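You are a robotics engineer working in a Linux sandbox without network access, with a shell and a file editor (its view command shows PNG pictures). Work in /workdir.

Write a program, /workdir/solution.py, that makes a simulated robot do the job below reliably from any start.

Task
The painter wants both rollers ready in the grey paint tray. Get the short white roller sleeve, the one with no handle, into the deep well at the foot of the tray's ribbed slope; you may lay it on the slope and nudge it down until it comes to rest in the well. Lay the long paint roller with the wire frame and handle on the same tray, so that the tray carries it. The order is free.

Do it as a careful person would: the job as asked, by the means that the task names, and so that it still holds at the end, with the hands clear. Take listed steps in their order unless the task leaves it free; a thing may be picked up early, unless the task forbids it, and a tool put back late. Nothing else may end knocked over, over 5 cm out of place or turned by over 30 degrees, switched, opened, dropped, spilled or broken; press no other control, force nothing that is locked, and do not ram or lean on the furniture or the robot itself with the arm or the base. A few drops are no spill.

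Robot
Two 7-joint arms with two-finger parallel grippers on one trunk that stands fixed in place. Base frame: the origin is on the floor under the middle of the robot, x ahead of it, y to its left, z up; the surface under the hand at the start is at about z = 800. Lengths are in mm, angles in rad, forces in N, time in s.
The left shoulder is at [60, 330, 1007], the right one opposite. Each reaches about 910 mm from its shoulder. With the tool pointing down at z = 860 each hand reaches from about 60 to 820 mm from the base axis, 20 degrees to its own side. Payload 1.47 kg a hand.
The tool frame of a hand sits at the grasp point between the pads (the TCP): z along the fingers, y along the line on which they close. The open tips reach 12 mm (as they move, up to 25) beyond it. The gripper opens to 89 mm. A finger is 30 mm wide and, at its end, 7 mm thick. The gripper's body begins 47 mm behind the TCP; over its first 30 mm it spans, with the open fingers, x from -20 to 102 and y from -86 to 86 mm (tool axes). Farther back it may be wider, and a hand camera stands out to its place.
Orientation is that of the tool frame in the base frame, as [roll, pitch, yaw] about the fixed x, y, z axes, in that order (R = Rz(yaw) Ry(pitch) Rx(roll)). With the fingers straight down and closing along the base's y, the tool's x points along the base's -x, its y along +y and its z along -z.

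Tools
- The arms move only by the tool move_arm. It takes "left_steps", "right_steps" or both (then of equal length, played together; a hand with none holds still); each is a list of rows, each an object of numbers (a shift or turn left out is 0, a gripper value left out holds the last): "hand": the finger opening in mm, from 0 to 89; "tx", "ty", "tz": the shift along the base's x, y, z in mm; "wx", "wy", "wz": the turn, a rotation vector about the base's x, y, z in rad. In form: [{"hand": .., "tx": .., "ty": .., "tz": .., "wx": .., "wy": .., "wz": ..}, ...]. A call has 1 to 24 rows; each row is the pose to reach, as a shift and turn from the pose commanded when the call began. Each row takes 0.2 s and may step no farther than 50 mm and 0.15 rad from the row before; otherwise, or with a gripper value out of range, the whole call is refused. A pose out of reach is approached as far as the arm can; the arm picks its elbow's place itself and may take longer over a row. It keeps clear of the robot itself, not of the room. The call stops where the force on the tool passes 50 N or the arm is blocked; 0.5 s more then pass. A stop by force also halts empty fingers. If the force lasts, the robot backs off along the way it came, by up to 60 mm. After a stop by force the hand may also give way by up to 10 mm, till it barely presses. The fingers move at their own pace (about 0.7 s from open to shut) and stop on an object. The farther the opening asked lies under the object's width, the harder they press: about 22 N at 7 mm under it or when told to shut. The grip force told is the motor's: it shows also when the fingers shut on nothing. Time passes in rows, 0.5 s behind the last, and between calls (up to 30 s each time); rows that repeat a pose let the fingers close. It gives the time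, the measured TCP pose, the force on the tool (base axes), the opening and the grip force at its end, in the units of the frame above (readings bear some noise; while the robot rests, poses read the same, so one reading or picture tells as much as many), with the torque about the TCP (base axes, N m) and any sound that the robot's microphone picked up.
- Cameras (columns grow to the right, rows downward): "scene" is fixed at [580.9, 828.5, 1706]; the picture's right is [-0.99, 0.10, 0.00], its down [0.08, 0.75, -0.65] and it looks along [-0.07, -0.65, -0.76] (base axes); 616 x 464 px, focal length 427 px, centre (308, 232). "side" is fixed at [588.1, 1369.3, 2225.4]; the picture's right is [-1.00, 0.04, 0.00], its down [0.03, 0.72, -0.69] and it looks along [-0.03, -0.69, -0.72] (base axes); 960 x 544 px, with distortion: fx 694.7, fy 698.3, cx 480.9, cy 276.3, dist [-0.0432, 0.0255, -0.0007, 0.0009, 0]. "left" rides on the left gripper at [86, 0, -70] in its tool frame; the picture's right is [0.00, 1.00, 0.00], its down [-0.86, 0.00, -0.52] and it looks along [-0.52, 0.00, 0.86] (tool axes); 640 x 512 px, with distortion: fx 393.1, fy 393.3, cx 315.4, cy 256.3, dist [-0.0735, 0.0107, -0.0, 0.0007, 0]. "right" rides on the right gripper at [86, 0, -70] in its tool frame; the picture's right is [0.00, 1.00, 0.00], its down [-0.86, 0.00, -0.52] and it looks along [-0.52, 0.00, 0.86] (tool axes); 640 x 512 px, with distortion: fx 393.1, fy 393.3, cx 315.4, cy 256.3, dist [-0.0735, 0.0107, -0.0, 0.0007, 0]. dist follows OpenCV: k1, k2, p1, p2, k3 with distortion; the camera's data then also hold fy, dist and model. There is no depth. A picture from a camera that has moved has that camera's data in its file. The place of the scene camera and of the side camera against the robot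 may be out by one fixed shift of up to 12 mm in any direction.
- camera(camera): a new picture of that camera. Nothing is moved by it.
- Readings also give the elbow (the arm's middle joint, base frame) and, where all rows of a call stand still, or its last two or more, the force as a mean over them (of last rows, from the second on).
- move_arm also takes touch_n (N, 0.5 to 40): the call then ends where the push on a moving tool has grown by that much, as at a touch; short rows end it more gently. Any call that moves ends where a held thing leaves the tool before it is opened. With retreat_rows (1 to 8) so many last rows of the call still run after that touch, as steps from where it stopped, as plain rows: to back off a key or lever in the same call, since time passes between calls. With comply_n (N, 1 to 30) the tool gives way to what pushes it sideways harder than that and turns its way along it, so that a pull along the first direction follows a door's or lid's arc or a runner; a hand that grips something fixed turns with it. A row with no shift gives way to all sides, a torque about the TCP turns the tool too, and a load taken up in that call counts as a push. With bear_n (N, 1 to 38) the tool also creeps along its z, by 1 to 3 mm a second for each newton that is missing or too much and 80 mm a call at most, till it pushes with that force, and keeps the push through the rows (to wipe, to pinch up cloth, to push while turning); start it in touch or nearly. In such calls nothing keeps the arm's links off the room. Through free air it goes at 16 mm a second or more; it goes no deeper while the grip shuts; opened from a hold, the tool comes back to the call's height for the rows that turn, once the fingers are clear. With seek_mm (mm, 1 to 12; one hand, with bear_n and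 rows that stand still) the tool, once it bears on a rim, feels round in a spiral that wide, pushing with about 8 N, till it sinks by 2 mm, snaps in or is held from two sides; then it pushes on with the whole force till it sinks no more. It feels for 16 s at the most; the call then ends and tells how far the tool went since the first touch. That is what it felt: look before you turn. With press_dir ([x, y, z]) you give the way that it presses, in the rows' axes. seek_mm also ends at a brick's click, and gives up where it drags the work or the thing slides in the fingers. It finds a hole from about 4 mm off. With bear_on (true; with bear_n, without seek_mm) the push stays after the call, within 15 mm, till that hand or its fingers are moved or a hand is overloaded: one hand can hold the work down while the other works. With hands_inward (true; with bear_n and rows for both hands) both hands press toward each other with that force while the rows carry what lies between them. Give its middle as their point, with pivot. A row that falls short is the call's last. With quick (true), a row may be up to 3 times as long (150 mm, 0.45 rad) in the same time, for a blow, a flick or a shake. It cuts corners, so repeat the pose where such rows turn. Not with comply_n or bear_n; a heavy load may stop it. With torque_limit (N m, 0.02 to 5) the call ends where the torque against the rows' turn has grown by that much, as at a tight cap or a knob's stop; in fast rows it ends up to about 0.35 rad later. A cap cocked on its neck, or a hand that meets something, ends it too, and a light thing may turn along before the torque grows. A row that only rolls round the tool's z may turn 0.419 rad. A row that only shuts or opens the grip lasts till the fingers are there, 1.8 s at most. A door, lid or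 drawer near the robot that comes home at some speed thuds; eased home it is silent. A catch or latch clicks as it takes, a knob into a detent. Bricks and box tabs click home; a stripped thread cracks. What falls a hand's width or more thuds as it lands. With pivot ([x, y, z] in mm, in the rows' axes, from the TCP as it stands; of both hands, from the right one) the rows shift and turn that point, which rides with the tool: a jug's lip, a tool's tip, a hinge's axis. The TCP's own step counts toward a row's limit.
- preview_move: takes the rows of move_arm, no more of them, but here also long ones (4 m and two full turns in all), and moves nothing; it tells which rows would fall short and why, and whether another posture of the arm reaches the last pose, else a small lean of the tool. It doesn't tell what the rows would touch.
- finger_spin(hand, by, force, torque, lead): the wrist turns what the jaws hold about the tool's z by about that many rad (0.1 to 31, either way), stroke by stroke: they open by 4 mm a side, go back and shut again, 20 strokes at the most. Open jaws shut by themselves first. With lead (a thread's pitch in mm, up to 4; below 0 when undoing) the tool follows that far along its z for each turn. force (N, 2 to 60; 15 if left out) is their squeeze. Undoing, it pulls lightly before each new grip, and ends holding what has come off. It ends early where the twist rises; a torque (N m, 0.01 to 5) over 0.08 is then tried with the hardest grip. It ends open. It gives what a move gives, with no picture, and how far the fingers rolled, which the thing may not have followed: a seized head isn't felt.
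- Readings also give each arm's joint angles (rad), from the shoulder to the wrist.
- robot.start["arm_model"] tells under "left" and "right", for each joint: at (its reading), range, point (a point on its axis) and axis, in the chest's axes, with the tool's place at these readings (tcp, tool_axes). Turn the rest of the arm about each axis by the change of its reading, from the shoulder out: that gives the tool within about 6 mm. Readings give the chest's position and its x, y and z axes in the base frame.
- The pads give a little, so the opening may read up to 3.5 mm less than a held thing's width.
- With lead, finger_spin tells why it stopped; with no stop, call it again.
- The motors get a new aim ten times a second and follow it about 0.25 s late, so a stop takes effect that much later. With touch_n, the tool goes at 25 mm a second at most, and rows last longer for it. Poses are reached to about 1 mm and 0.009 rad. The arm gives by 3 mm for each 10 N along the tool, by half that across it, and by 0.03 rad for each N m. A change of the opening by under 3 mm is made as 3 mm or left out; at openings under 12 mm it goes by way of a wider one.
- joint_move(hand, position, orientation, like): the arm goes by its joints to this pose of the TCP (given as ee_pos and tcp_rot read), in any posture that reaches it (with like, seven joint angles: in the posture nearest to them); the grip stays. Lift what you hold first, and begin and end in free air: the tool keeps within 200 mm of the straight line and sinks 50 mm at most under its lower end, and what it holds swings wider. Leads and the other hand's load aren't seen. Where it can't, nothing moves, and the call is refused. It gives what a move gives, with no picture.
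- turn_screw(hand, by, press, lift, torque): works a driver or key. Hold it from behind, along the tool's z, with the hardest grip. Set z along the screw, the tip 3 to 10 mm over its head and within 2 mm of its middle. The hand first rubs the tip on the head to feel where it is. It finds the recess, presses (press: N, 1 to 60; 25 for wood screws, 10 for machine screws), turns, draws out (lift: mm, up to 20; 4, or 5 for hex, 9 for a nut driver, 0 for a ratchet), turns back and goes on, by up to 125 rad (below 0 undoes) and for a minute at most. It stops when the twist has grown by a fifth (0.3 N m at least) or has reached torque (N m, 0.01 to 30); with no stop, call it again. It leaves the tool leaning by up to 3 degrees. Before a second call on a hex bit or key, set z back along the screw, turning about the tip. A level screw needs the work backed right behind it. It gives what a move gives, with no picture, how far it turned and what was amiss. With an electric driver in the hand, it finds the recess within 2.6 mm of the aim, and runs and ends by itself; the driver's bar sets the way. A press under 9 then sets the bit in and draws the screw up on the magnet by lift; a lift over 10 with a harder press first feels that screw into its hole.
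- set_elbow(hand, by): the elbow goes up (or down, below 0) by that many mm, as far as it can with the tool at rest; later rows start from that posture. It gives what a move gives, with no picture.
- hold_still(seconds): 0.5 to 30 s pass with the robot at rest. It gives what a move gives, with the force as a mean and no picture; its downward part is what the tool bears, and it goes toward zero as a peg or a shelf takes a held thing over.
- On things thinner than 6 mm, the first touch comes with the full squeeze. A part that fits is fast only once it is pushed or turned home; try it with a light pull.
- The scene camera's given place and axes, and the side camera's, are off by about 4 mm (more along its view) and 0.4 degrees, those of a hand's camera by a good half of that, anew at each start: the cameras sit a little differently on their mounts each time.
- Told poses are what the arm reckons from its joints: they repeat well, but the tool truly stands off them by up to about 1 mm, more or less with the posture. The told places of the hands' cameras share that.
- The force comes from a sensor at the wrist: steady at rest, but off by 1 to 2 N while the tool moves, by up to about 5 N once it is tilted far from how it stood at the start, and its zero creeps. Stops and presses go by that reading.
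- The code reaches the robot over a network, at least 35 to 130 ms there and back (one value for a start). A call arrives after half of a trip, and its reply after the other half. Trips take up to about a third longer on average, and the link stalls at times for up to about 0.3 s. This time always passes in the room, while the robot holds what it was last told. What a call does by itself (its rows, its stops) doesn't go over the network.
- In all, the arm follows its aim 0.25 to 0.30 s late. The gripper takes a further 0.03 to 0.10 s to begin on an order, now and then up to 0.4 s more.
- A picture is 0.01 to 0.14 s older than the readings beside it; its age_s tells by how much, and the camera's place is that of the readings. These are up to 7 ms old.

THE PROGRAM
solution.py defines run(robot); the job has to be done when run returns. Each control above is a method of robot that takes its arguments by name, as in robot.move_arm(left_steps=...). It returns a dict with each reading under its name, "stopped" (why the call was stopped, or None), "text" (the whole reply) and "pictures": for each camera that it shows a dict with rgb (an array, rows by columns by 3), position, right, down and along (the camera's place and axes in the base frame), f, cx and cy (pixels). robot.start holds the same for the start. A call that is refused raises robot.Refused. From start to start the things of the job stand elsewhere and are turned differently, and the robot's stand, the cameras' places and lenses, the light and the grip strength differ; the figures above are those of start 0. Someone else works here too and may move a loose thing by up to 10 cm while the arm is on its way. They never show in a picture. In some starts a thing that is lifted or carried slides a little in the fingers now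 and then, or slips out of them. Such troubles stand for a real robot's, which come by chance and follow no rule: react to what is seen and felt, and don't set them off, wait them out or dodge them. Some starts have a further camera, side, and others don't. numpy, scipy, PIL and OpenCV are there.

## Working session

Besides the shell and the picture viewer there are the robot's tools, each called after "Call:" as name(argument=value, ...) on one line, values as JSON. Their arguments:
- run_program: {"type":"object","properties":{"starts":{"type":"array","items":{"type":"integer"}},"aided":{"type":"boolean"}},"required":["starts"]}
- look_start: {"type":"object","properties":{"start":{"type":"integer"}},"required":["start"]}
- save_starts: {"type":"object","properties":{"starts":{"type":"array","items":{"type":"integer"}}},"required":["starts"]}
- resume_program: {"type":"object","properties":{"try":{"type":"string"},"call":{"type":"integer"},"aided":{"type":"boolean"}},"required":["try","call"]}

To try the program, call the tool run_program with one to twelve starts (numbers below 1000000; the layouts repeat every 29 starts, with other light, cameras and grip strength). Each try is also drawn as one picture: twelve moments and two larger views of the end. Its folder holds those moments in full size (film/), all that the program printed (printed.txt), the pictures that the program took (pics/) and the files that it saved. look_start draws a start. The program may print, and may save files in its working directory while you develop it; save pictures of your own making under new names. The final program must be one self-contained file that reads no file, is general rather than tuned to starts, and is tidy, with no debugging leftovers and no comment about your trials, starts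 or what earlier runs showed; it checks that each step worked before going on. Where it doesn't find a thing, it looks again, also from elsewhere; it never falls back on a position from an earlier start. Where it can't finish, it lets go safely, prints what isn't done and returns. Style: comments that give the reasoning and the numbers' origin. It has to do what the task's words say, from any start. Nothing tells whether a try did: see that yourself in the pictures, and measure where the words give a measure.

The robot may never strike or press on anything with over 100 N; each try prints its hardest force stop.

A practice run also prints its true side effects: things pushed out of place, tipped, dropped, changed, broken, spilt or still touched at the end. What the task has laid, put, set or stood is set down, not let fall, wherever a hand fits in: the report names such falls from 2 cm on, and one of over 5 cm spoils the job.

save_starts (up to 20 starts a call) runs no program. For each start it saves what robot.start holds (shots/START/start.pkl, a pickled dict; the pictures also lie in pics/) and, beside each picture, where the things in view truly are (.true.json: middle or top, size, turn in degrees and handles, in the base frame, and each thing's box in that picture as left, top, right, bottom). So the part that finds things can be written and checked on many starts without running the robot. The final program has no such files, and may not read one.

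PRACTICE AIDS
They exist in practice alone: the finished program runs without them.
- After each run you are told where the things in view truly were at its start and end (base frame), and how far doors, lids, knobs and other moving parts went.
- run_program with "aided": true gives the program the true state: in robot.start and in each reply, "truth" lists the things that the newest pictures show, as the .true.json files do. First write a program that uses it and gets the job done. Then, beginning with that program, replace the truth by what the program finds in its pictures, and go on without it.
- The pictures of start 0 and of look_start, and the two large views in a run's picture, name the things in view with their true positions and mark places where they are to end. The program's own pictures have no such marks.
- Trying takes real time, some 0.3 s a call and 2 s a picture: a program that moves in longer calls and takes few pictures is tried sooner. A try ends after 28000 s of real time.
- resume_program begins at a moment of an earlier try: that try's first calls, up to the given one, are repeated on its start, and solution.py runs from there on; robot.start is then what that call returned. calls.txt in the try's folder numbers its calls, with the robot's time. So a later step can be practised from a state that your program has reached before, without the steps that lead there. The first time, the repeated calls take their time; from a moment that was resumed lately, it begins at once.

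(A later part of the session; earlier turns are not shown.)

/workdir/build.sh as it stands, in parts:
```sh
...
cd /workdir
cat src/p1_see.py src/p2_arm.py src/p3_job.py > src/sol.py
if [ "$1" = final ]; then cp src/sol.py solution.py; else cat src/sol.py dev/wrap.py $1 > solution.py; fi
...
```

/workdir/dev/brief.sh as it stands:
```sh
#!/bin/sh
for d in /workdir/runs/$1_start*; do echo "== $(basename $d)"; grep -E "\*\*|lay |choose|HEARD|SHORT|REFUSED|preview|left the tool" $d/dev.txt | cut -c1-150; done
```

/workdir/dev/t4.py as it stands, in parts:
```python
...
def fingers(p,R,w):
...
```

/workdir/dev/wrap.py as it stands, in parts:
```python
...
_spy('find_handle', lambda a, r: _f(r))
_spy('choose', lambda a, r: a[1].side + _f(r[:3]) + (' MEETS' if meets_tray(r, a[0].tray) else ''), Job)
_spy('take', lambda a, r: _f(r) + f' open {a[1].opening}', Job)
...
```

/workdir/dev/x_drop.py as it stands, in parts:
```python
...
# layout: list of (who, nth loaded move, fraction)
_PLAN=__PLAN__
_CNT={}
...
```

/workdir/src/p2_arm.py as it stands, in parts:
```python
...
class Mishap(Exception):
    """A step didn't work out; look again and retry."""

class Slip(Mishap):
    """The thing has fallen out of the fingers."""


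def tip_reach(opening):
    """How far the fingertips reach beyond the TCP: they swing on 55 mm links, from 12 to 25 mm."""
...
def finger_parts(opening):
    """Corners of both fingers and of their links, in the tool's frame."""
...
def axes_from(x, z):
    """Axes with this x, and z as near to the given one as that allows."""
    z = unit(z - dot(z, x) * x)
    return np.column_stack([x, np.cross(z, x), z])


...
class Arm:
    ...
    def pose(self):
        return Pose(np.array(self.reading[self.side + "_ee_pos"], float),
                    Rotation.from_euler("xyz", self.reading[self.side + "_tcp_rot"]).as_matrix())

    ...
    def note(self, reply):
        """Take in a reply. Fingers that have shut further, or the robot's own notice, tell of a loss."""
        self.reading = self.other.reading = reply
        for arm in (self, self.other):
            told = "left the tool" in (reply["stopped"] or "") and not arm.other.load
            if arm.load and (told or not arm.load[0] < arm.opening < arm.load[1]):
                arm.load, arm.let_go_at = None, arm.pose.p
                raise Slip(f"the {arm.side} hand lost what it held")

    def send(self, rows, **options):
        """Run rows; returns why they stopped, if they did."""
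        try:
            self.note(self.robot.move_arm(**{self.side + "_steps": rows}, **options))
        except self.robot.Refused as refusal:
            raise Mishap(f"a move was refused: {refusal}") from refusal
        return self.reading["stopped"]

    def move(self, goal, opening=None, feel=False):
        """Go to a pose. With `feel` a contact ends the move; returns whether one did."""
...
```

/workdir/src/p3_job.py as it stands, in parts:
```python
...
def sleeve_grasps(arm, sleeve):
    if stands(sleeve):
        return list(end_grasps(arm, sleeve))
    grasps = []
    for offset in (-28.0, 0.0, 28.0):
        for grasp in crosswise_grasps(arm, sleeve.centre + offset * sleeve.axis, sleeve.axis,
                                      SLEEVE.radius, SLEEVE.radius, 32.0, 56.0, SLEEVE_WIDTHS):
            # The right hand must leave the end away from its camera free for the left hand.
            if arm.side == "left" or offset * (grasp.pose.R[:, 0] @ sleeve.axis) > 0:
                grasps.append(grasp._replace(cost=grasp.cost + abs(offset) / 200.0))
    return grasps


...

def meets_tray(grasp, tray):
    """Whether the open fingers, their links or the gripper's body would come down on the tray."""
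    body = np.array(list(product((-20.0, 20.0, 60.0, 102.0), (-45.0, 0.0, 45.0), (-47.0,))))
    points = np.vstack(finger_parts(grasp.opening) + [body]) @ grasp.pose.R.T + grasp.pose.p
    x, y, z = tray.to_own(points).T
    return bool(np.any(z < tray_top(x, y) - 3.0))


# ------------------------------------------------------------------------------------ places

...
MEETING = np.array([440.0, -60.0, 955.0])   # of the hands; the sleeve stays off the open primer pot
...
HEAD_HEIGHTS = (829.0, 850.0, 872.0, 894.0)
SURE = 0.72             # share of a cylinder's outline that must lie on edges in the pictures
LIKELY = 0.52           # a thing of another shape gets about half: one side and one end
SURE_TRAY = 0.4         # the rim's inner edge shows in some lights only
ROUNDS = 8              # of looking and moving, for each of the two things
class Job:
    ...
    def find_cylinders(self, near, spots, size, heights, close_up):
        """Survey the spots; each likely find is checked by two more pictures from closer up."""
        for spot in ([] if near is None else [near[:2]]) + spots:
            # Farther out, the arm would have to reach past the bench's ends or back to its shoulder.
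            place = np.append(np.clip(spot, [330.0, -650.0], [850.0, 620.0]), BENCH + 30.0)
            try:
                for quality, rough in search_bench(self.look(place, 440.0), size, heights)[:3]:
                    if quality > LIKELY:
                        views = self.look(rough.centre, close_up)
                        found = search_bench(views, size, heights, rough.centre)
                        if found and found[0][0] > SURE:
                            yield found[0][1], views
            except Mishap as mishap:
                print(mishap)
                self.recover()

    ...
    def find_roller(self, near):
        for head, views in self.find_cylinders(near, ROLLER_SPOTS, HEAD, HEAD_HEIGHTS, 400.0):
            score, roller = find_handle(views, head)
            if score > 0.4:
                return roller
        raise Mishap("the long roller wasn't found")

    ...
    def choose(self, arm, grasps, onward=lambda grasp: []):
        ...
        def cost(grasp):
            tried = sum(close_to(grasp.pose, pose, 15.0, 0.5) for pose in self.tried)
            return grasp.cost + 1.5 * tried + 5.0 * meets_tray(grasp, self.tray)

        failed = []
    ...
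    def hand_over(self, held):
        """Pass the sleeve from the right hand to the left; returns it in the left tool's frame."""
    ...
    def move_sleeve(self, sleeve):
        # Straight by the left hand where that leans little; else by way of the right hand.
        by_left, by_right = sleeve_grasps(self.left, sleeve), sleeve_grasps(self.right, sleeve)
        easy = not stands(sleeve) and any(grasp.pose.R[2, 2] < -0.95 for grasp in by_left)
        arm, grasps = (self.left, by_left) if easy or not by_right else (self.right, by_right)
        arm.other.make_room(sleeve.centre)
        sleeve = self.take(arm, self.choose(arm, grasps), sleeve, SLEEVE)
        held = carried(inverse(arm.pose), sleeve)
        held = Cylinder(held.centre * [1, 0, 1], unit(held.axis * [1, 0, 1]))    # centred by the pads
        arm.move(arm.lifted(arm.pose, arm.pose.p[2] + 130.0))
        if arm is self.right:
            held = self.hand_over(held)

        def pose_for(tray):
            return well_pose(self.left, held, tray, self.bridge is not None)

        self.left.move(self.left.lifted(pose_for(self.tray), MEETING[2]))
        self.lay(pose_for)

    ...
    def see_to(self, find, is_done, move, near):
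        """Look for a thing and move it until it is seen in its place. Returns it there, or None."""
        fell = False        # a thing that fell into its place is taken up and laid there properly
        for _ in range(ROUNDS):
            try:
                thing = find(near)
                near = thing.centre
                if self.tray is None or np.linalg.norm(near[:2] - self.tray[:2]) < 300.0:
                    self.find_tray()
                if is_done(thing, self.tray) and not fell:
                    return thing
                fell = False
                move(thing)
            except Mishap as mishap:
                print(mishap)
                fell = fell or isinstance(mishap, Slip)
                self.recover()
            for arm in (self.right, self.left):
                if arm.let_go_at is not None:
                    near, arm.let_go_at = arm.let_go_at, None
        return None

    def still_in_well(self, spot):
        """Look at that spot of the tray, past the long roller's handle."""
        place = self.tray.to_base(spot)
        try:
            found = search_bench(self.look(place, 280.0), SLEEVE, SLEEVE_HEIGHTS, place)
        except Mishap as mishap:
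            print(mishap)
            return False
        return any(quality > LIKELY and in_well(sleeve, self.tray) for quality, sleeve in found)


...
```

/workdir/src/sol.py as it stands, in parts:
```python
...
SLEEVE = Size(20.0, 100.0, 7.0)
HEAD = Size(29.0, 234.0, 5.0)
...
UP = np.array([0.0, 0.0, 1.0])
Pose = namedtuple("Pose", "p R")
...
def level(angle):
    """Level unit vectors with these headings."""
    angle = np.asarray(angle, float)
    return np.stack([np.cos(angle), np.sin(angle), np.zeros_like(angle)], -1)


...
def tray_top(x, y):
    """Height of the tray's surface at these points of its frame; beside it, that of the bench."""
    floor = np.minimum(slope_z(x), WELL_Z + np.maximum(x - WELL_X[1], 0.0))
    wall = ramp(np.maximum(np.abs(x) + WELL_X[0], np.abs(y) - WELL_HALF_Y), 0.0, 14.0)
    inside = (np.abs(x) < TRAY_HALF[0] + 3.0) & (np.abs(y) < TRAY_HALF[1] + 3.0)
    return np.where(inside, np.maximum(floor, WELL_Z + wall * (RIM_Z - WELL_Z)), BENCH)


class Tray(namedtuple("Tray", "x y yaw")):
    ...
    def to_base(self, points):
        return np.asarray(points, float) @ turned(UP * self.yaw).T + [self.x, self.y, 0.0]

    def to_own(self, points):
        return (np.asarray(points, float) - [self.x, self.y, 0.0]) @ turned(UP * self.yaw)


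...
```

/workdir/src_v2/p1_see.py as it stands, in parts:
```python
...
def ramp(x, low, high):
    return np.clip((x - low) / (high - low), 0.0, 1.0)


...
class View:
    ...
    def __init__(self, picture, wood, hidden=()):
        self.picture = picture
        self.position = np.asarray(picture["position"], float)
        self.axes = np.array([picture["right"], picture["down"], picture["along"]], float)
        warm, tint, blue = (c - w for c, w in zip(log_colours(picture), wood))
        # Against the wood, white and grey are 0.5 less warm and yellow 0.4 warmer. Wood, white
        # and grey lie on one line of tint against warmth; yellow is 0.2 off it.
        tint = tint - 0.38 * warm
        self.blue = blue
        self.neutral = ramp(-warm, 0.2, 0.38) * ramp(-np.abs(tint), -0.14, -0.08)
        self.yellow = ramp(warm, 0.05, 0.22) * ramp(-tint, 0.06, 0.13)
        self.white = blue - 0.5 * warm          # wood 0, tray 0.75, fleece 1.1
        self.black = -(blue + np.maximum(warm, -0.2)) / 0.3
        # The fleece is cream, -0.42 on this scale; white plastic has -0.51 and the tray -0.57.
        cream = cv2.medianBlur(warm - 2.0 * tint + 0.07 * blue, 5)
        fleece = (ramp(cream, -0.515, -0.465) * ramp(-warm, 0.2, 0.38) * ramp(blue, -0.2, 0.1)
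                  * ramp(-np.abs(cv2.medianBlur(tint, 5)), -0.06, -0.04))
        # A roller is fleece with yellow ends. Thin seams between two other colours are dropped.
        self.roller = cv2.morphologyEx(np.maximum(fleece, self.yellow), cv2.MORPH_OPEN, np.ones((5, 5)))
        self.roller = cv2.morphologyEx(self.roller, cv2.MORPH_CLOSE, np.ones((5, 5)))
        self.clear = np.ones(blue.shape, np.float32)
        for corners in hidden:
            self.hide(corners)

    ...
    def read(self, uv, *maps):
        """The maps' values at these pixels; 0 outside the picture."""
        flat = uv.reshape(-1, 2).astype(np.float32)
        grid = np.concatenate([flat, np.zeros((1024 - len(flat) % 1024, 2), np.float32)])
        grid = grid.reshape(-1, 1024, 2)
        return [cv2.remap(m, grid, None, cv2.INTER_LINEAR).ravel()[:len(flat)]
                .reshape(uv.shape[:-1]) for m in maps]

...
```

```bash
cd /workdir && python3 - <<'EOF'
p='src/p1_see.py'; s=open(p).read()
old=s[s.index("        # The fleece is cream"):s.index("        # A roller is fleece")]
new='''        # The fleece is cream, -0.42 on this scale; white plastic has -0.51 and the tray -0.57.
        # Deep shade, where dark things take on the wood's glow, counts half.
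        cream = cv2.medianBlur(warm - 2.0 * tint + 0.07 * blue, 5)
        lit = (ramp(blue, -1.0, -0.7) + ramp(blue, -0.2, 0.1)) / 2
        fleece = (ramp(cream, -0.515, -0.465) * ramp(-warm, 0.2, 0.38) * lit
                  * ramp(-np.abs(cv2.medianBlur(tint, 5)), -0.06, -0.04))
'''
s=s.replace(old,new)
open(p,'w').write(s)

p='src/p2_arm.py'; s=open(p).read()
s=s.replace('''

class Slip(Mishap):
    """The thing has fallen out of the fingers."""
''','').replace("raise Slip(","raise Mishap(")
open(p,'w').write(s)

p='src/p3_job.py'; s=open(p).read()
s=s.replace('''        fell = False        # a thing that fell into its place is taken up and laid there properly
''','').replace(" and not fell:",":").replace("                fell = False\n","").replace("                fell = fell or isinstance(mishap, Slip)\n","")
open(p,'w').write(s)
EOF
grep -n -iE "left the tool|lost|heard|take" runs/009_start7/printed.txt | cut -c1-220 | head; grep -n -B3 -A3 "DROP" runs/014_start17/dev.txt runs/014_start21/dev.txt runs/014_start1/dev.txt | grep -E "DROP|truth" | cut -c1-170; for s in 17 21 1; do grep -A2 "lost what" runs/014_start$s/dev.txt | grep truth | cut -c1-140; done; dev/brief.sh 014 | grep -A11 -E "start17|start21|start1$" | grep -E "==|choose|lay"
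```

```text
8:  take ([661.9, -386.7, 845.5],[0.01, 0.0, 1.0]) open 32.4 21.6s
9:   [21] t=32.1 STOP stopped in row 22 (right hand): the held thing left the tool; the commanded [368.2, 338.3, 1246.8] [554.3, -121.0, 989.7] 88.8 0.0
10:   SOUND [('heard', 'thud')]
11:the right hand lost what it held
24:  take ([534.8, -153.4, 815.7],[0.07, 1.0, 0.01]) open 32.0 26.6s
39:  take ([791.4, 220.7, 828.9],[0.86, 0.52, 0.02]) open 57.6 22.4s
runs/014_start17/dev.txt:7:** DROP ('rs', 2, 0.05) 22
runs/014_start17/dev.txt-10-   V7 [27] t=37.0 truth sleeve[655,-372,850]y-26t0 roller[750,344,829]y-85t0 tray[366,369,832]y-78t0
runs/014_start17/dev.txt:28:** DROP ('lr', 2, 0.5) 13
runs/014_start17/dev.txt-30-   V25 [93] t=139.5 truth sleeve[301,461,824]y-78t90 roller[604,379,829]y-53t0 tray[367,370,833]y-78t0
runs/014_start21/dev.txt:7:** DROP ('rs', 2, 0.35) 22
runs/014_start21/dev.txt-10-   V7 [27] t=39.9 truth sleeve[590,-250,868]y-143t0 roller[700,355,829]y-61t0 tray[343,377,832]y-86t0
runs/014_start21/dev.txt:28:** DROP ('lr', 3, 0.5) 6
runs/014_start21/dev.txt-30-   V25 [94] t=145.2 truth sleeve[291,474,824]y-86t90 roller[578,477,829]y-69t0 tray[343,377,832]y-86t0
runs/014_start1/dev.txt:7:** DROP ('rs', 2, 0.6) 22
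runs/014_start1/dev.txt-9-   V7 [27] t=43.0 truth sleeve[537,-74,830]y-31t104 roller[784,341,829]y-94t0 tray[430,429,832]y-87t0
runs/014_start1/dev.txt:34:** DROP ('lr', 2, 0.7) 11
runs/014_start1/dev.txt-36-   V30 [102] t=160.4 truth sleeve[377,526,824]y90t90 roller[513,464,889]y-92t8 tray[429,429,832]y-87t0
   V7 [27] t=37.0 truth sleeve[655,-372,850]y-26t0 roller[750,344,829]y-85t0 tray[366,369,832]y-78t0
   V25 [93] t=139.5 truth sleeve[301,461,824]y-78t90 roller[604,379,829]y-53t0 tray[367,370,833]y-78t0
   V7 [27] t=39.9 truth sleeve[590,-250,868]y-143t0 roller[700,355,829]y-61t0 tray[343,377,832]y-86t0
   V25 [94] t=145.2 truth sleeve[291,474,824]y-86t90 roller[578,477,829]y-69t0 tray[343,377,832]y-86t0
   V7 [27] t=43.0 truth sleeve[537,-74,830]y-31t104 roller[784,341,829]y-94t0 tray[430,429,832]y-87t0
   V30 [102] t=160.4 truth sleeve[377,526,824]y90t90 roller[513,464,889]y-92t8 tray[429,429,832]y-87t0
== 014_start1
  choose [13] right(0.00,([682,-292,887],z[0.0,-0.0,-1.0]x[1.0,0.06,0.0]),74.00)
  choose [36] left(0.05,([535,-71,839],z[-0.02,-0.21,-0.98]x[-0.11,-0.97,0.21]),56.00)
  lay [54] ([379,528,832],z[0.0,0.0,-1.0]x[1.0,0.05,0.0]) dz 2.3
  choose [75] left(0.24,([782,222,833],z[0.24,-0.02,-0.97]x[0.97,-0.06,0.24]),78.00)
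  choose [89] left(0.12,([764,306,832],z[0.11,-0.01,-0.99]x[0.99,-0.07,0.11]),78.00)
  choose [111] left(0.00,([514,345,890],z[0.16,-0.01,-0.99]x[0.99,-0.04,0.16]),78.00)
== 014_start17
  choose [13] right(0.00,([669,-383,887],z[-0.0,-0.0,-1.0]x[1.0,-0.09,-0.0]),74.00)
  choose [34] right(0.00,([655,-375,887],z[-0.0,-0.0,-1.0]x[1.0,-0.08,-0.0]),74.00)
  lay [59] ([319,466,830],z[-0.0,-0.0,-1.0]x[0.98,0.21,-0.0]) dz 1.0
  choose [80] left(0.13,([767,228,833],z[0.12,0.01,-0.99]x[0.99,0.09,0.12]),78.00)
  choose [100] left(0.03,([682,289,833],z[0.0,0.0,-1.0]x[0.79,0.61,0.0]),78.00)
  lay [120] ([383,306,875],z[-0.02,0.09,-1.0]x[0.98,0.21,-0.01]) dz -1.9
== 014_start21
  choose [13] right(0.00,([656,-353,886],z[0.0,0.01,-1.0]x[1.0,-0.04,0.0]),74.00)
  choose [34] right(0.00,([590,-247,904],z[0.0,0.0,-1.0]x[0.99,0.15,0.0]),74.00)
  lay [59] ([310,475,831],z[-0.0,-0.0,-1.0]x[1.0,0.06,-0.0]) dz 0.5
  choose [80] left(0.14,([762,253,833],z[0.1,0.05,-0.99]x[0.87,0.48,0.11]),78.00)
  choose [103] left(0.01,([627,368,833],z[0.0,0.0,-1.0]x[0.93,0.37,0.0]),78.00)
  lay [121] ([349,307,877],z[-0.01,0.09,-1.0]x[1.0,0.06,-0.0]) dz -2.2
```

```bash
cd /workdir && python3 - <<'EOF'
p='src/p3_job.py'; s=open(p).read()
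s=s.replace("for offset in (-28.0, 0.0, 28.0):","for offset in (0.0, -28.0, 28.0, -37.0, 37.0):")
old=s[s.index("def meets_tray"):s.index("# ------------------------------------------------------------------------------------ places")]
new='''def meets_tray(grasp, tray, margin):
    """Whether the fingers, set out by that margin, or the gripper's body would come down on the tray."""
    body = np.array(list(product((-20.0, 20.0, 60.0, 102.0), (-45.0, 0.0, 45.0), (-47.0,))))
    fingers = np.vstack(finger_parts(grasp.opening))
    fingers[:, 1] += margin * np.sign(fingers[:, 1])
    x, y, z = tray.to_own(np.vstack([fingers, body]) @ grasp.pose.R.T + grasp.pose.p).T
    return bool(np.any(z < tray_top(x, y) - 3.0))


'''
s=s.replace(old,new)
s=s.replace('''            return grasp.cost + 1.5 * tried + 5.0 * meets_tray(grasp, self.tray)
''','''            tight = sum(meets_tray(grasp, self.tray, margin) for margin in (0.0, -4.0, -8.0, -12.0))
            return grasp.cost + 1.5 * (tried + tight)
''')
old=s[s.index("SURE = 0.72"):s.index("SURE_TRAY =")]
new='''# Shares of a cylinder's outline that must lie on edges in the pictures. A thing of another shape
# gets about half, a side and an end. Less will do for the head, as its handle confirms it.
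LEAST_SHARE = {SLEEVE: 0.66, HEAD: 0.45}
'''
s=s.replace(old,new)
s=s.replace("if quality > LIKELY:","if quality > 0.8 * LEAST_SHARE[size]:").replace("found[0][0] > SURE:","found[0][0] > LEAST_SHARE[size]:")
s=s.replace("any(quality > LIKELY and in_well","any(quality > LEAST_SHARE[SLEEVE] and in_well")
s=s.replace("if score > 0.4:","if score > 0.5:")
s=s.replace('''        if arm is self.right:
            held = self.hand_over(held)
''','''        if arm is self.right:
            held = self.hand_over(held)
            # End first until over the tray: should it fall, it won't roll in under the rim.
            self.left.move(Pose(self.tray.to_base([0.0, 0.0, MEETING[2]]), axes_from(level(np.pi / 2), -UP)))
''')
open(p,'w').write(s)
EOF
sed -i "s/meets_tray(r, a\[0\].tray)/meets_tray(r, a[0].tray, 0.0)/" dev/wrap.py
mkdrop(){ sed "s/__PLAN__/$1/" dev/x_drop.py > /tmp/x.py; ./build.sh /tmp/x.py; }
mkdrop "{24:[('rs',2,0.15),('ls',1,0.4)],20:[('rs',2,0.25),('lr',2,0.8)],7:[('ls',1,0.3),('lr',3,0.5)],14:[('ls',1,0.55),('lr',2,0.6)],4:[('rs',3,0.5),('lr',2,0.3)],0:[('ls',1,0.8),('lr',4,0.5)],5:[('rs',2,0.12),('ls',1,0.5)]}"
```

```text
(no output)
```

Call:
run_program(starts=[24,20,7,14,4,0,5], aided=true)

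```text
start 24: the program ran to its end; ended at 215 s after 141 calls; force stops 0; side effects: none; picture: runs/015_start24/film.png
truly, at the start (base frame, mm): roller sleeve middle [739.0, -368.0, 850.0], turned -118.0 degrees; paint tray top [474.0, 434.0, 804.0], turned -87.0 degrees; paint roller middle [813.0, 333.0, 829.0], turned -84.0 degrees; paint tray middle [480.0, 329.0, 832.0], turned -87.0 degrees; paint brush middle [438.0, -42.0, 806.0], turned -85.0 degrees; dusting brush middle [438.0, -120.0, 806.0], turned -94.0 degrees; primer pot middle [640.0, 49.0, 840.0], turned -90.0 degrees; shelf board middle [540.0, -261.0, 809.0], turned -88.0 degrees; paint can middle [630.0, 590.0, 864.0], turned -90.0 degrees
truly, at the end (base frame, mm): roller sleeve middle [426.0, 428.0, 824.0], turned 93.0 degrees; paint tray top [475.0, 434.0, 804.0], turned -87.0 degrees; paint roller middle [471.0, 379.0, 882.0], turned -87.0 degrees; paint tray middle [481.0, 329.0, 833.0], turned -87.0 degrees; battery pack middle [480.0, -530.0, 926.0], turned -82.0 degrees; palm sander middle [480.0, -530.0, 851.0], turned -82.0 degrees; shelf board middle [540.0, -261.0, 809.0], turned -88.0 degrees; dusting brush middle [438.0, -120.0, 806.0], turned -94.0 degrees; paint can middle [630.0, 590.0, 864.0], turned -90.0 degrees
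truly, parts that move: sander switch turns from -9 (shut) to 9 (open) degrees: -9 at the start, -9 to -9 on the way, -9 at the end; palm sander pack lock turns from 0 (shut) to 90 (open) degrees: 0 at the start, 0 to 0 on the way, 0 at the end; stirrer speed dial turns from 0 (shut) to 120 (open) degrees: 0 at the start, 0 to 0 on the way, 0 at the end
the right hand lost what it held
the left hand lost what it held
Both rollers are seen in their places.

start 20: the program ran to its end; ended at 215 s after 139 calls; force stops 0; side effects: none; picture: runs/015_start20/film.png
truly, at the start (base frame, mm): roller sleeve middle [683.0, -439.0, 850.0], turned 10.0 degrees; paint tray top [397.0, 264.0, 804.0], turned 79.0 degrees; paint roller middle [739.0, 303.0, 829.0], turned 92.0 degrees; paint tray middle [417.0, 368.0, 832.0], turned 79.0 degrees; paint brush middle [396.0, -51.0, 806.0], turned -85.0 degrees; dusting brush middle [396.0, -129.0, 806.0], turned -94.0 degrees; primer pot middle [598.0, 40.0, 840.0], turned -90.0 degrees; shelf board middle [498.0, -270.0, 809.0], turned -88.0 degrees
truly, at the end (base frame, mm): roller sleeve middle [360.0, 284.0, 824.0], turned 80.0 degrees; paint tray top [401.0, 266.0, 804.0], turned 79.0 degrees; paint roller middle [418.0, 320.0, 882.0], turned 79.0 degrees; paint tray middle [420.0, 370.0, 832.0], turned 79.0 degrees; battery pack middle [480.0, -480.0, 926.0], turned -82.0 degrees; palm sander pack lock middle [488.0, -533.0, 894.0], turned to 0.0 degrees (shut 0.0, open 90.0); palm sander middle [480.0, -480.0, 851.0], turned -82.0 degrees; shelf board middle [498.0, -270.0, 809.0], turned -88.0 degrees; dusting brush middle [396.0, -129.0, 806.0], turned -94.0 degrees; sealant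 gun middle [485.0, -708.0, 817.0], turned 90.0 degrees
truly, parts that move: palm sander pack lock turns from 0 (shut) to 90 (open) degrees: 0 at the start, 0 to 0 on the way, 0 at the end; sealant gun trigger turns from 0 (shut) to 20 (open) degrees: -0 at the start, -0 to -0 on the way, -0 at the end; sander switch turns from -9 (shut) to 9 (open) degrees: -9 at the start, -9 to -9 on the way, -9 at the end; stirrer paddle turns from 0 (shut) to 360 (open) degrees: 0 at the start, 0 to 0 on the way, 0 at the end
the right hand lost what it held
the left hand lost what it held
Both rollers are seen in their places.

start 7: the program ran to its end; ended at 367 s after 217 calls; force stops 0; side effects: none; picture: runs/015_start7/film.png
truly, at the start (base frame, mm): roller sleeve middle [663.0, -386.0, 850.0], turned -68.0 degrees; paint tray top [335.0, 179.0, 804.0], turned 86.0 degrees; paint roller middle [723.0, 324.0, 829.0], turned -59.0 degrees; paint tray middle [342.0, 284.0, 832.0], turned 86.0 degrees; dusting brush middle [364.0, -129.0, 806.0], turned -94.0 degrees; paint brush middle [364.0, -51.0, 806.0], turned -85.0 degrees; primer pot middle [566.0, 40.0, 840.0], turned -90.0 degrees; shelf board middle [466.0, -270.0, 809.0], turned -88.0 degrees; battery pack middle [430.0, -480.0, 926.0], turned -82.0 degrees
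truly, at the end (base frame, mm): roller sleeve middle [289.0, 183.0, 824.0], turned 86.0 degrees; paint tray top [337.0, 178.0, 804.0], turned 86.0 degrees; paint roller middle [350.0, 228.0, 882.0], turned 86.0 degrees; paint tray middle [344.0, 283.0, 832.0], turned 86.0 degrees; battery pack middle [430.0, -480.0, 926.0], turned -82.0 degrees; palm sander pack lock middle [438.0, -533.0, 894.0], turned to 0.0 degrees (shut 0.0, open 90.0); palm sander middle [430.0, -480.0, 851.0], turned -82.0 degrees; shelf board middle [466.0, -270.0, 809.0], turned -88.0 degrees; dusting brush middle [364.0, -129.0, 806.0], turned -94.0 degrees; paint can middle [580.0, 640.0, 864.0], turned -90.0 degrees; sealant gun middle [435.0, -708.0, 817.0], turned 90.0 degrees
truly, parts that move: palm sander pack lock turns from 0 (shut) to 90 (open) degrees: 0 at the start, 0 to 0 on the way, 0 at the end; sander switch turns from -9 (shut) to 9 (open) degrees: -9 at the start, -9 to -9 on the way, -9 at the end
the left hand lost what it held
the left hand lost what it held
the left hand lost what it held
the left hand lost what it held
the thing isn't where it was seen
the left hand lost what it held
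Both rollers are seen in their places.

start 14: the program ran to its end; ended at 232 s after 143 calls; force stops 0; side effects: none; picture: runs/015_start14/film.png
truly, at the start (base frame, mm): roller sleeve middle [646.0, -511.0, 850.0], turned 6.0 degrees; paint tray top [351.0, 383.0, 804.0], turned -89.0 degrees; paint roller middle [750.0, 250.0, 829.0], turned -35.0 degrees; paint tray middle [353.0, 278.0, 832.0], turned -89.0 degrees; paint brush middle [335.0, -101.0, 806.0], turned -85.0 degrees; dusting brush middle [335.0, -179.0, 806.0], turned -94.0 degrees; primer pot middle [537.0, -10.0, 840.0], turned -90.0 degrees; shelf board middle [437.0, -320.0, 809.0], turned -88.0 degrees; paint can middle [580.0, 590.0, 864.0], turned -90.0 degrees
truly, at the end (base frame, mm): roller sleeve middle [304.0, 382.0, 824.0], turned -89.0 degrees; paint tray top [353.0, 383.0, 804.0], turned -89.0 degrees; paint roller middle [347.0, 331.0, 882.0], turned -89.0 degrees; paint tray middle [355.0, 278.0, 832.0], turned -89.0 degrees; battery pack middle [430.0, -530.0, 926.0], turned -82.0 degrees; palm sander pack lock middle [438.0, -583.0, 894.0], turned to 0.0 degrees (shut 0.0, open 90.0); shelf board middle [437.0, -320.0, 809.0], turned -88.0 degrees; palm sander middle [430.0, -530.0, 851.0], turned -82.0 degrees; sander switch middle [435.0, -566.0, 855.0], turned to -9.0 degrees (shut -9.0, open 9.0); dusting brush middle [335.0, -179.0, 806.0], turned -94.0 degrees; paint can middle [580.0, 590.0, 864.0], turned -90.0 degrees; paint brush middle [335.0, -101.0, 806.0], turned -85.0 degrees
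truly, parts that move: palm sander pack lock turns from 0 (shut) to 90 (open) degrees: 0 at the start, 0 to 0 on the way, 0 at the end; sander switch turns from -9 (shut) to 9 (open) degrees: -9 at the start, -9 to -9 on the way, -9 at the end; sealant gun trigger turns from 0 (shut) to 20 (open) degrees: -0 at the start, -0 to -0 on the way, -0 at the end
the left hand lost what it held
the left hand lost what it held
Both rollers are seen in their places.

start 4: the program ran to its end; ended at 264 s after 170 calls; force stops 0; side effects: none; picture: runs/015_start4/film.png
truly, at the start (base frame, mm): roller sleeve middle [642.0, -399.0, 850.0], turned -86.0 degrees; paint tray top [342.0, 456.0, 804.0], turned -85.0 degrees; paint roller middle [703.0, 334.0, 829.0], turned -94.0 degrees; paint tray middle [351.0, 351.0, 832.0], turned -85.0 degrees; primer pot middle [540.0, 40.0, 840.0], turned -90.0 degrees; dusting brush middle [338.0, -129.0, 806.0], turned -94.0 degrees; paint brush middle [338.0, -51.0, 806.0], turned -85.0 degrees; shelf board middle [440.0, -270.0, 809.0], turned -88.0 degrees; tester pot middle [800.0, -75.0, 828.0], turned -98.0 degrees; tester pot middle [800.0, -150.0, 828.0], turned -84.0 degrees; tester pot middle [800.0, 0.0, 828.0], turned -94.0 degrees; tester pot middle [800.0, -225.0, 828.0], turned -105.0 degrees; battery pack middle [430.0, -480.0, 926.0], turned -82.0 degrees
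truly, at the end (base frame, mm): roller sleeve middle [299.0, 449.0, 824.0], turned -85.0 degrees; paint tray top [344.0, 456.0, 804.0], turned -85.0 degrees; paint roller middle [342.0, 403.0, 882.0], turned -85.0 degrees; paint tray middle [352.0, 351.0, 833.0], turned -85.0 degrees; battery pack middle [430.0, -480.0, 926.0], turned -82.0 degrees; palm sander middle [430.0, -480.0, 851.0], turned -82.0 degrees; shelf board middle [440.0, -270.0, 809.0], turned -88.0 degrees; dusting brush middle [337.0, -130.0, 806.0], turned -94.0 degrees; paint can middle [580.0, 640.0, 864.0], turned -90.0 degrees; sealant gun middle [435.0, -708.0, 817.0], turned 90.0 degrees
truly, parts that move: sander switch turns from -9 (shut) to 9 (open) degrees: -9 at the start, -9 to -9 on the way, -9 at the end
the right hand lost what it held
the left hand lost what it held
the left hand lost what it held
the left hand lost what it held
Both rollers are seen in their places.

start 0: the program ran to its end; ended at 693 s after 476 calls; force stops 0; side effects: roller sleeve was dropped, not set down; roller sleeve was let fall 12 cm into its place; picture: runs/015_start0/film.png
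truly, at the start (base frame, mm): roller sleeve middle [638.0, -399.0, 850.0], turned -119.0 degrees; paint tray top [457.0, 307.0, 804.0], turned 98.0 degrees; paint roller middle [793.0, 304.0, 829.0], turned -1.0 degrees; paint tray middle [443.0, 411.0, 832.0], turned 98.0 degrees; paint brush middle [388.0, -42.0, 806.0], turned -85.0 degrees; dusting brush middle [388.0, -120.0, 806.0], turned -94.0 degrees; primer pot middle [590.0, 49.0, 840.0], turned -90.0 degrees; shelf board middle [490.0, -261.0, 809.0], turned -88.0 degrees; battery pack middle [430.0, -430.0, 926.0], turned -82.0 degrees; palm sander middle [430.0, -430.0, 851.0], turned -82.0 degrees
truly, at the end (base frame, mm): roller sleeve middle [471.0, 311.0, 824.0], turned -176.0 degrees; paint tray top [459.0, 307.0, 804.0], turned 98.0 degrees; paint roller middle [456.0, 360.0, 882.0], turned 97.0 degrees; paint tray middle [445.0, 412.0, 832.0], turned 98.0 degrees; battery pack middle [430.0, -430.0, 926.0], turned -82.0 degrees; palm sander middle [430.0, -430.0, 851.0], turned -82.0 degrees; shelf board middle [490.0, -261.0, 809.0], turned -88.0 degrees; sealant gun middle [435.0, -658.0, 817.0], turned 90.0 degrees; dusting brush middle [388.0, -120.0, 806.0], turned -94.0 degrees
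truly, parts that move: sander switch turns from -9 (shut) to 9 (open) degrees: -9 at the start, -9 to -9 on the way, -9 at the end; palm sander pack lock turns from 0 (shut) to 90 (open) degrees: 0 at the start, 0 to 0 on the way, 0 at the end; sealant gun trigger turns from 0 (shut) to 20 (open) degrees: -0 at the start, -0 to -0 on the way, -0 at the end; stirrer speed dial turns from 0 (shut) to 120 (open) degrees: 0 at the start, 0 to 0 on the way, 0 at the end; stirrer head slides from 0 (shut) to 190 (open) mm: 189.6 at the start, 189.6 to 189.6 on the way, 189.6 at the end
the left hand lost what it held
the left hand lost what it held
the sleeve wasn't found
the sleeve wasn't found
the sleeve wasn't found
the sleeve wasn't found
the sleeve wasn't found
the sleeve wasn't found
the sleeve wasn't found
the sleeve wasn't found
Not done: the sleeve isn't seen in the tray's well.

start 5: the program ran to its end; ended at 330 s after 201 calls; force stops 0; side effects: none; picture: runs/015_start5/film.png
truly, at the start (base frame, mm): roller sleeve middle [647.0, -499.0, 850.0], turned 72.0 degrees; paint tray top [506.0, 254.0, 804.0], turned -180.0 degrees; paint roller middle [757.0, 211.0, 829.0], turned -81.0 degrees; paint tray middle [401.0, 253.0, 832.0], turned -180.0 degrees; paint brush middle [388.0, -109.0, 806.0], turned -85.0 degrees; dusting brush middle [388.0, -187.0, 806.0], turned -94.0 degrees; primer pot middle [590.0, -18.0, 840.0], turned -90.0 degrees; shelf board middle [490.0, -328.0, 809.0], turned -88.0 degrees; battery pack middle [430.0, -480.0, 926.0], turned -82.0 degrees
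truly, at the end (base frame, mm): roller sleeve middle [498.0, 305.0, 824.0], turned 179.0 degrees; paint tray top [506.0, 255.0, 804.0], turned -180.0 degrees; paint roller middle [456.0, 263.0, 882.0], turned 180.0 degrees; paint tray middle [401.0, 254.0, 833.0], turned -180.0 degrees; battery pack middle [430.0, -480.0, 926.0], turned -82.0 degrees; palm sander pack lock middle [438.0, -533.0, 894.0], turned to 0.0 degrees (shut 0.0, open 90.0); palm sander middle [430.0, -480.0, 851.0], turned -82.0 degrees; sander switch middle [435.0, -515.0, 855.0], turned to -9.0 degrees (shut -9.0, open 9.0); shelf board middle [490.0, -328.0, 809.0], turned -88.0 degrees; dusting brush middle [388.0, -187.0, 806.0], turned -94.0 degrees; paint brush middle [388.0, -109.0, 806.0], turned -85.0 degrees; paint can middle [580.0, 640.0, 864.0], turned -90.0 degrees; sealant gun middle [435.0, -708.0, 817.0], turned 90.0 degrees
truly, parts that move: palm sander pack lock turns from 0 (shut) to 90 (open) degrees: 0 at the start, 0 to 0 on the way, 0 at the end; sander switch turns from -9 (shut) to 9 (open) degrees: -9 at the start, -9 to -9 on the way, -9 at the end; sealant gun trigger turns from 0 (shut) to 20 (open) degrees: -0 at the start, -0 to -0 on the way, -0 at the end
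the right hand lost what it held
the right hand lost what it held
the left hand lost what it held
the left hand lost what it held
the left hand lost what it held
Both rollers are seen in their places.
```

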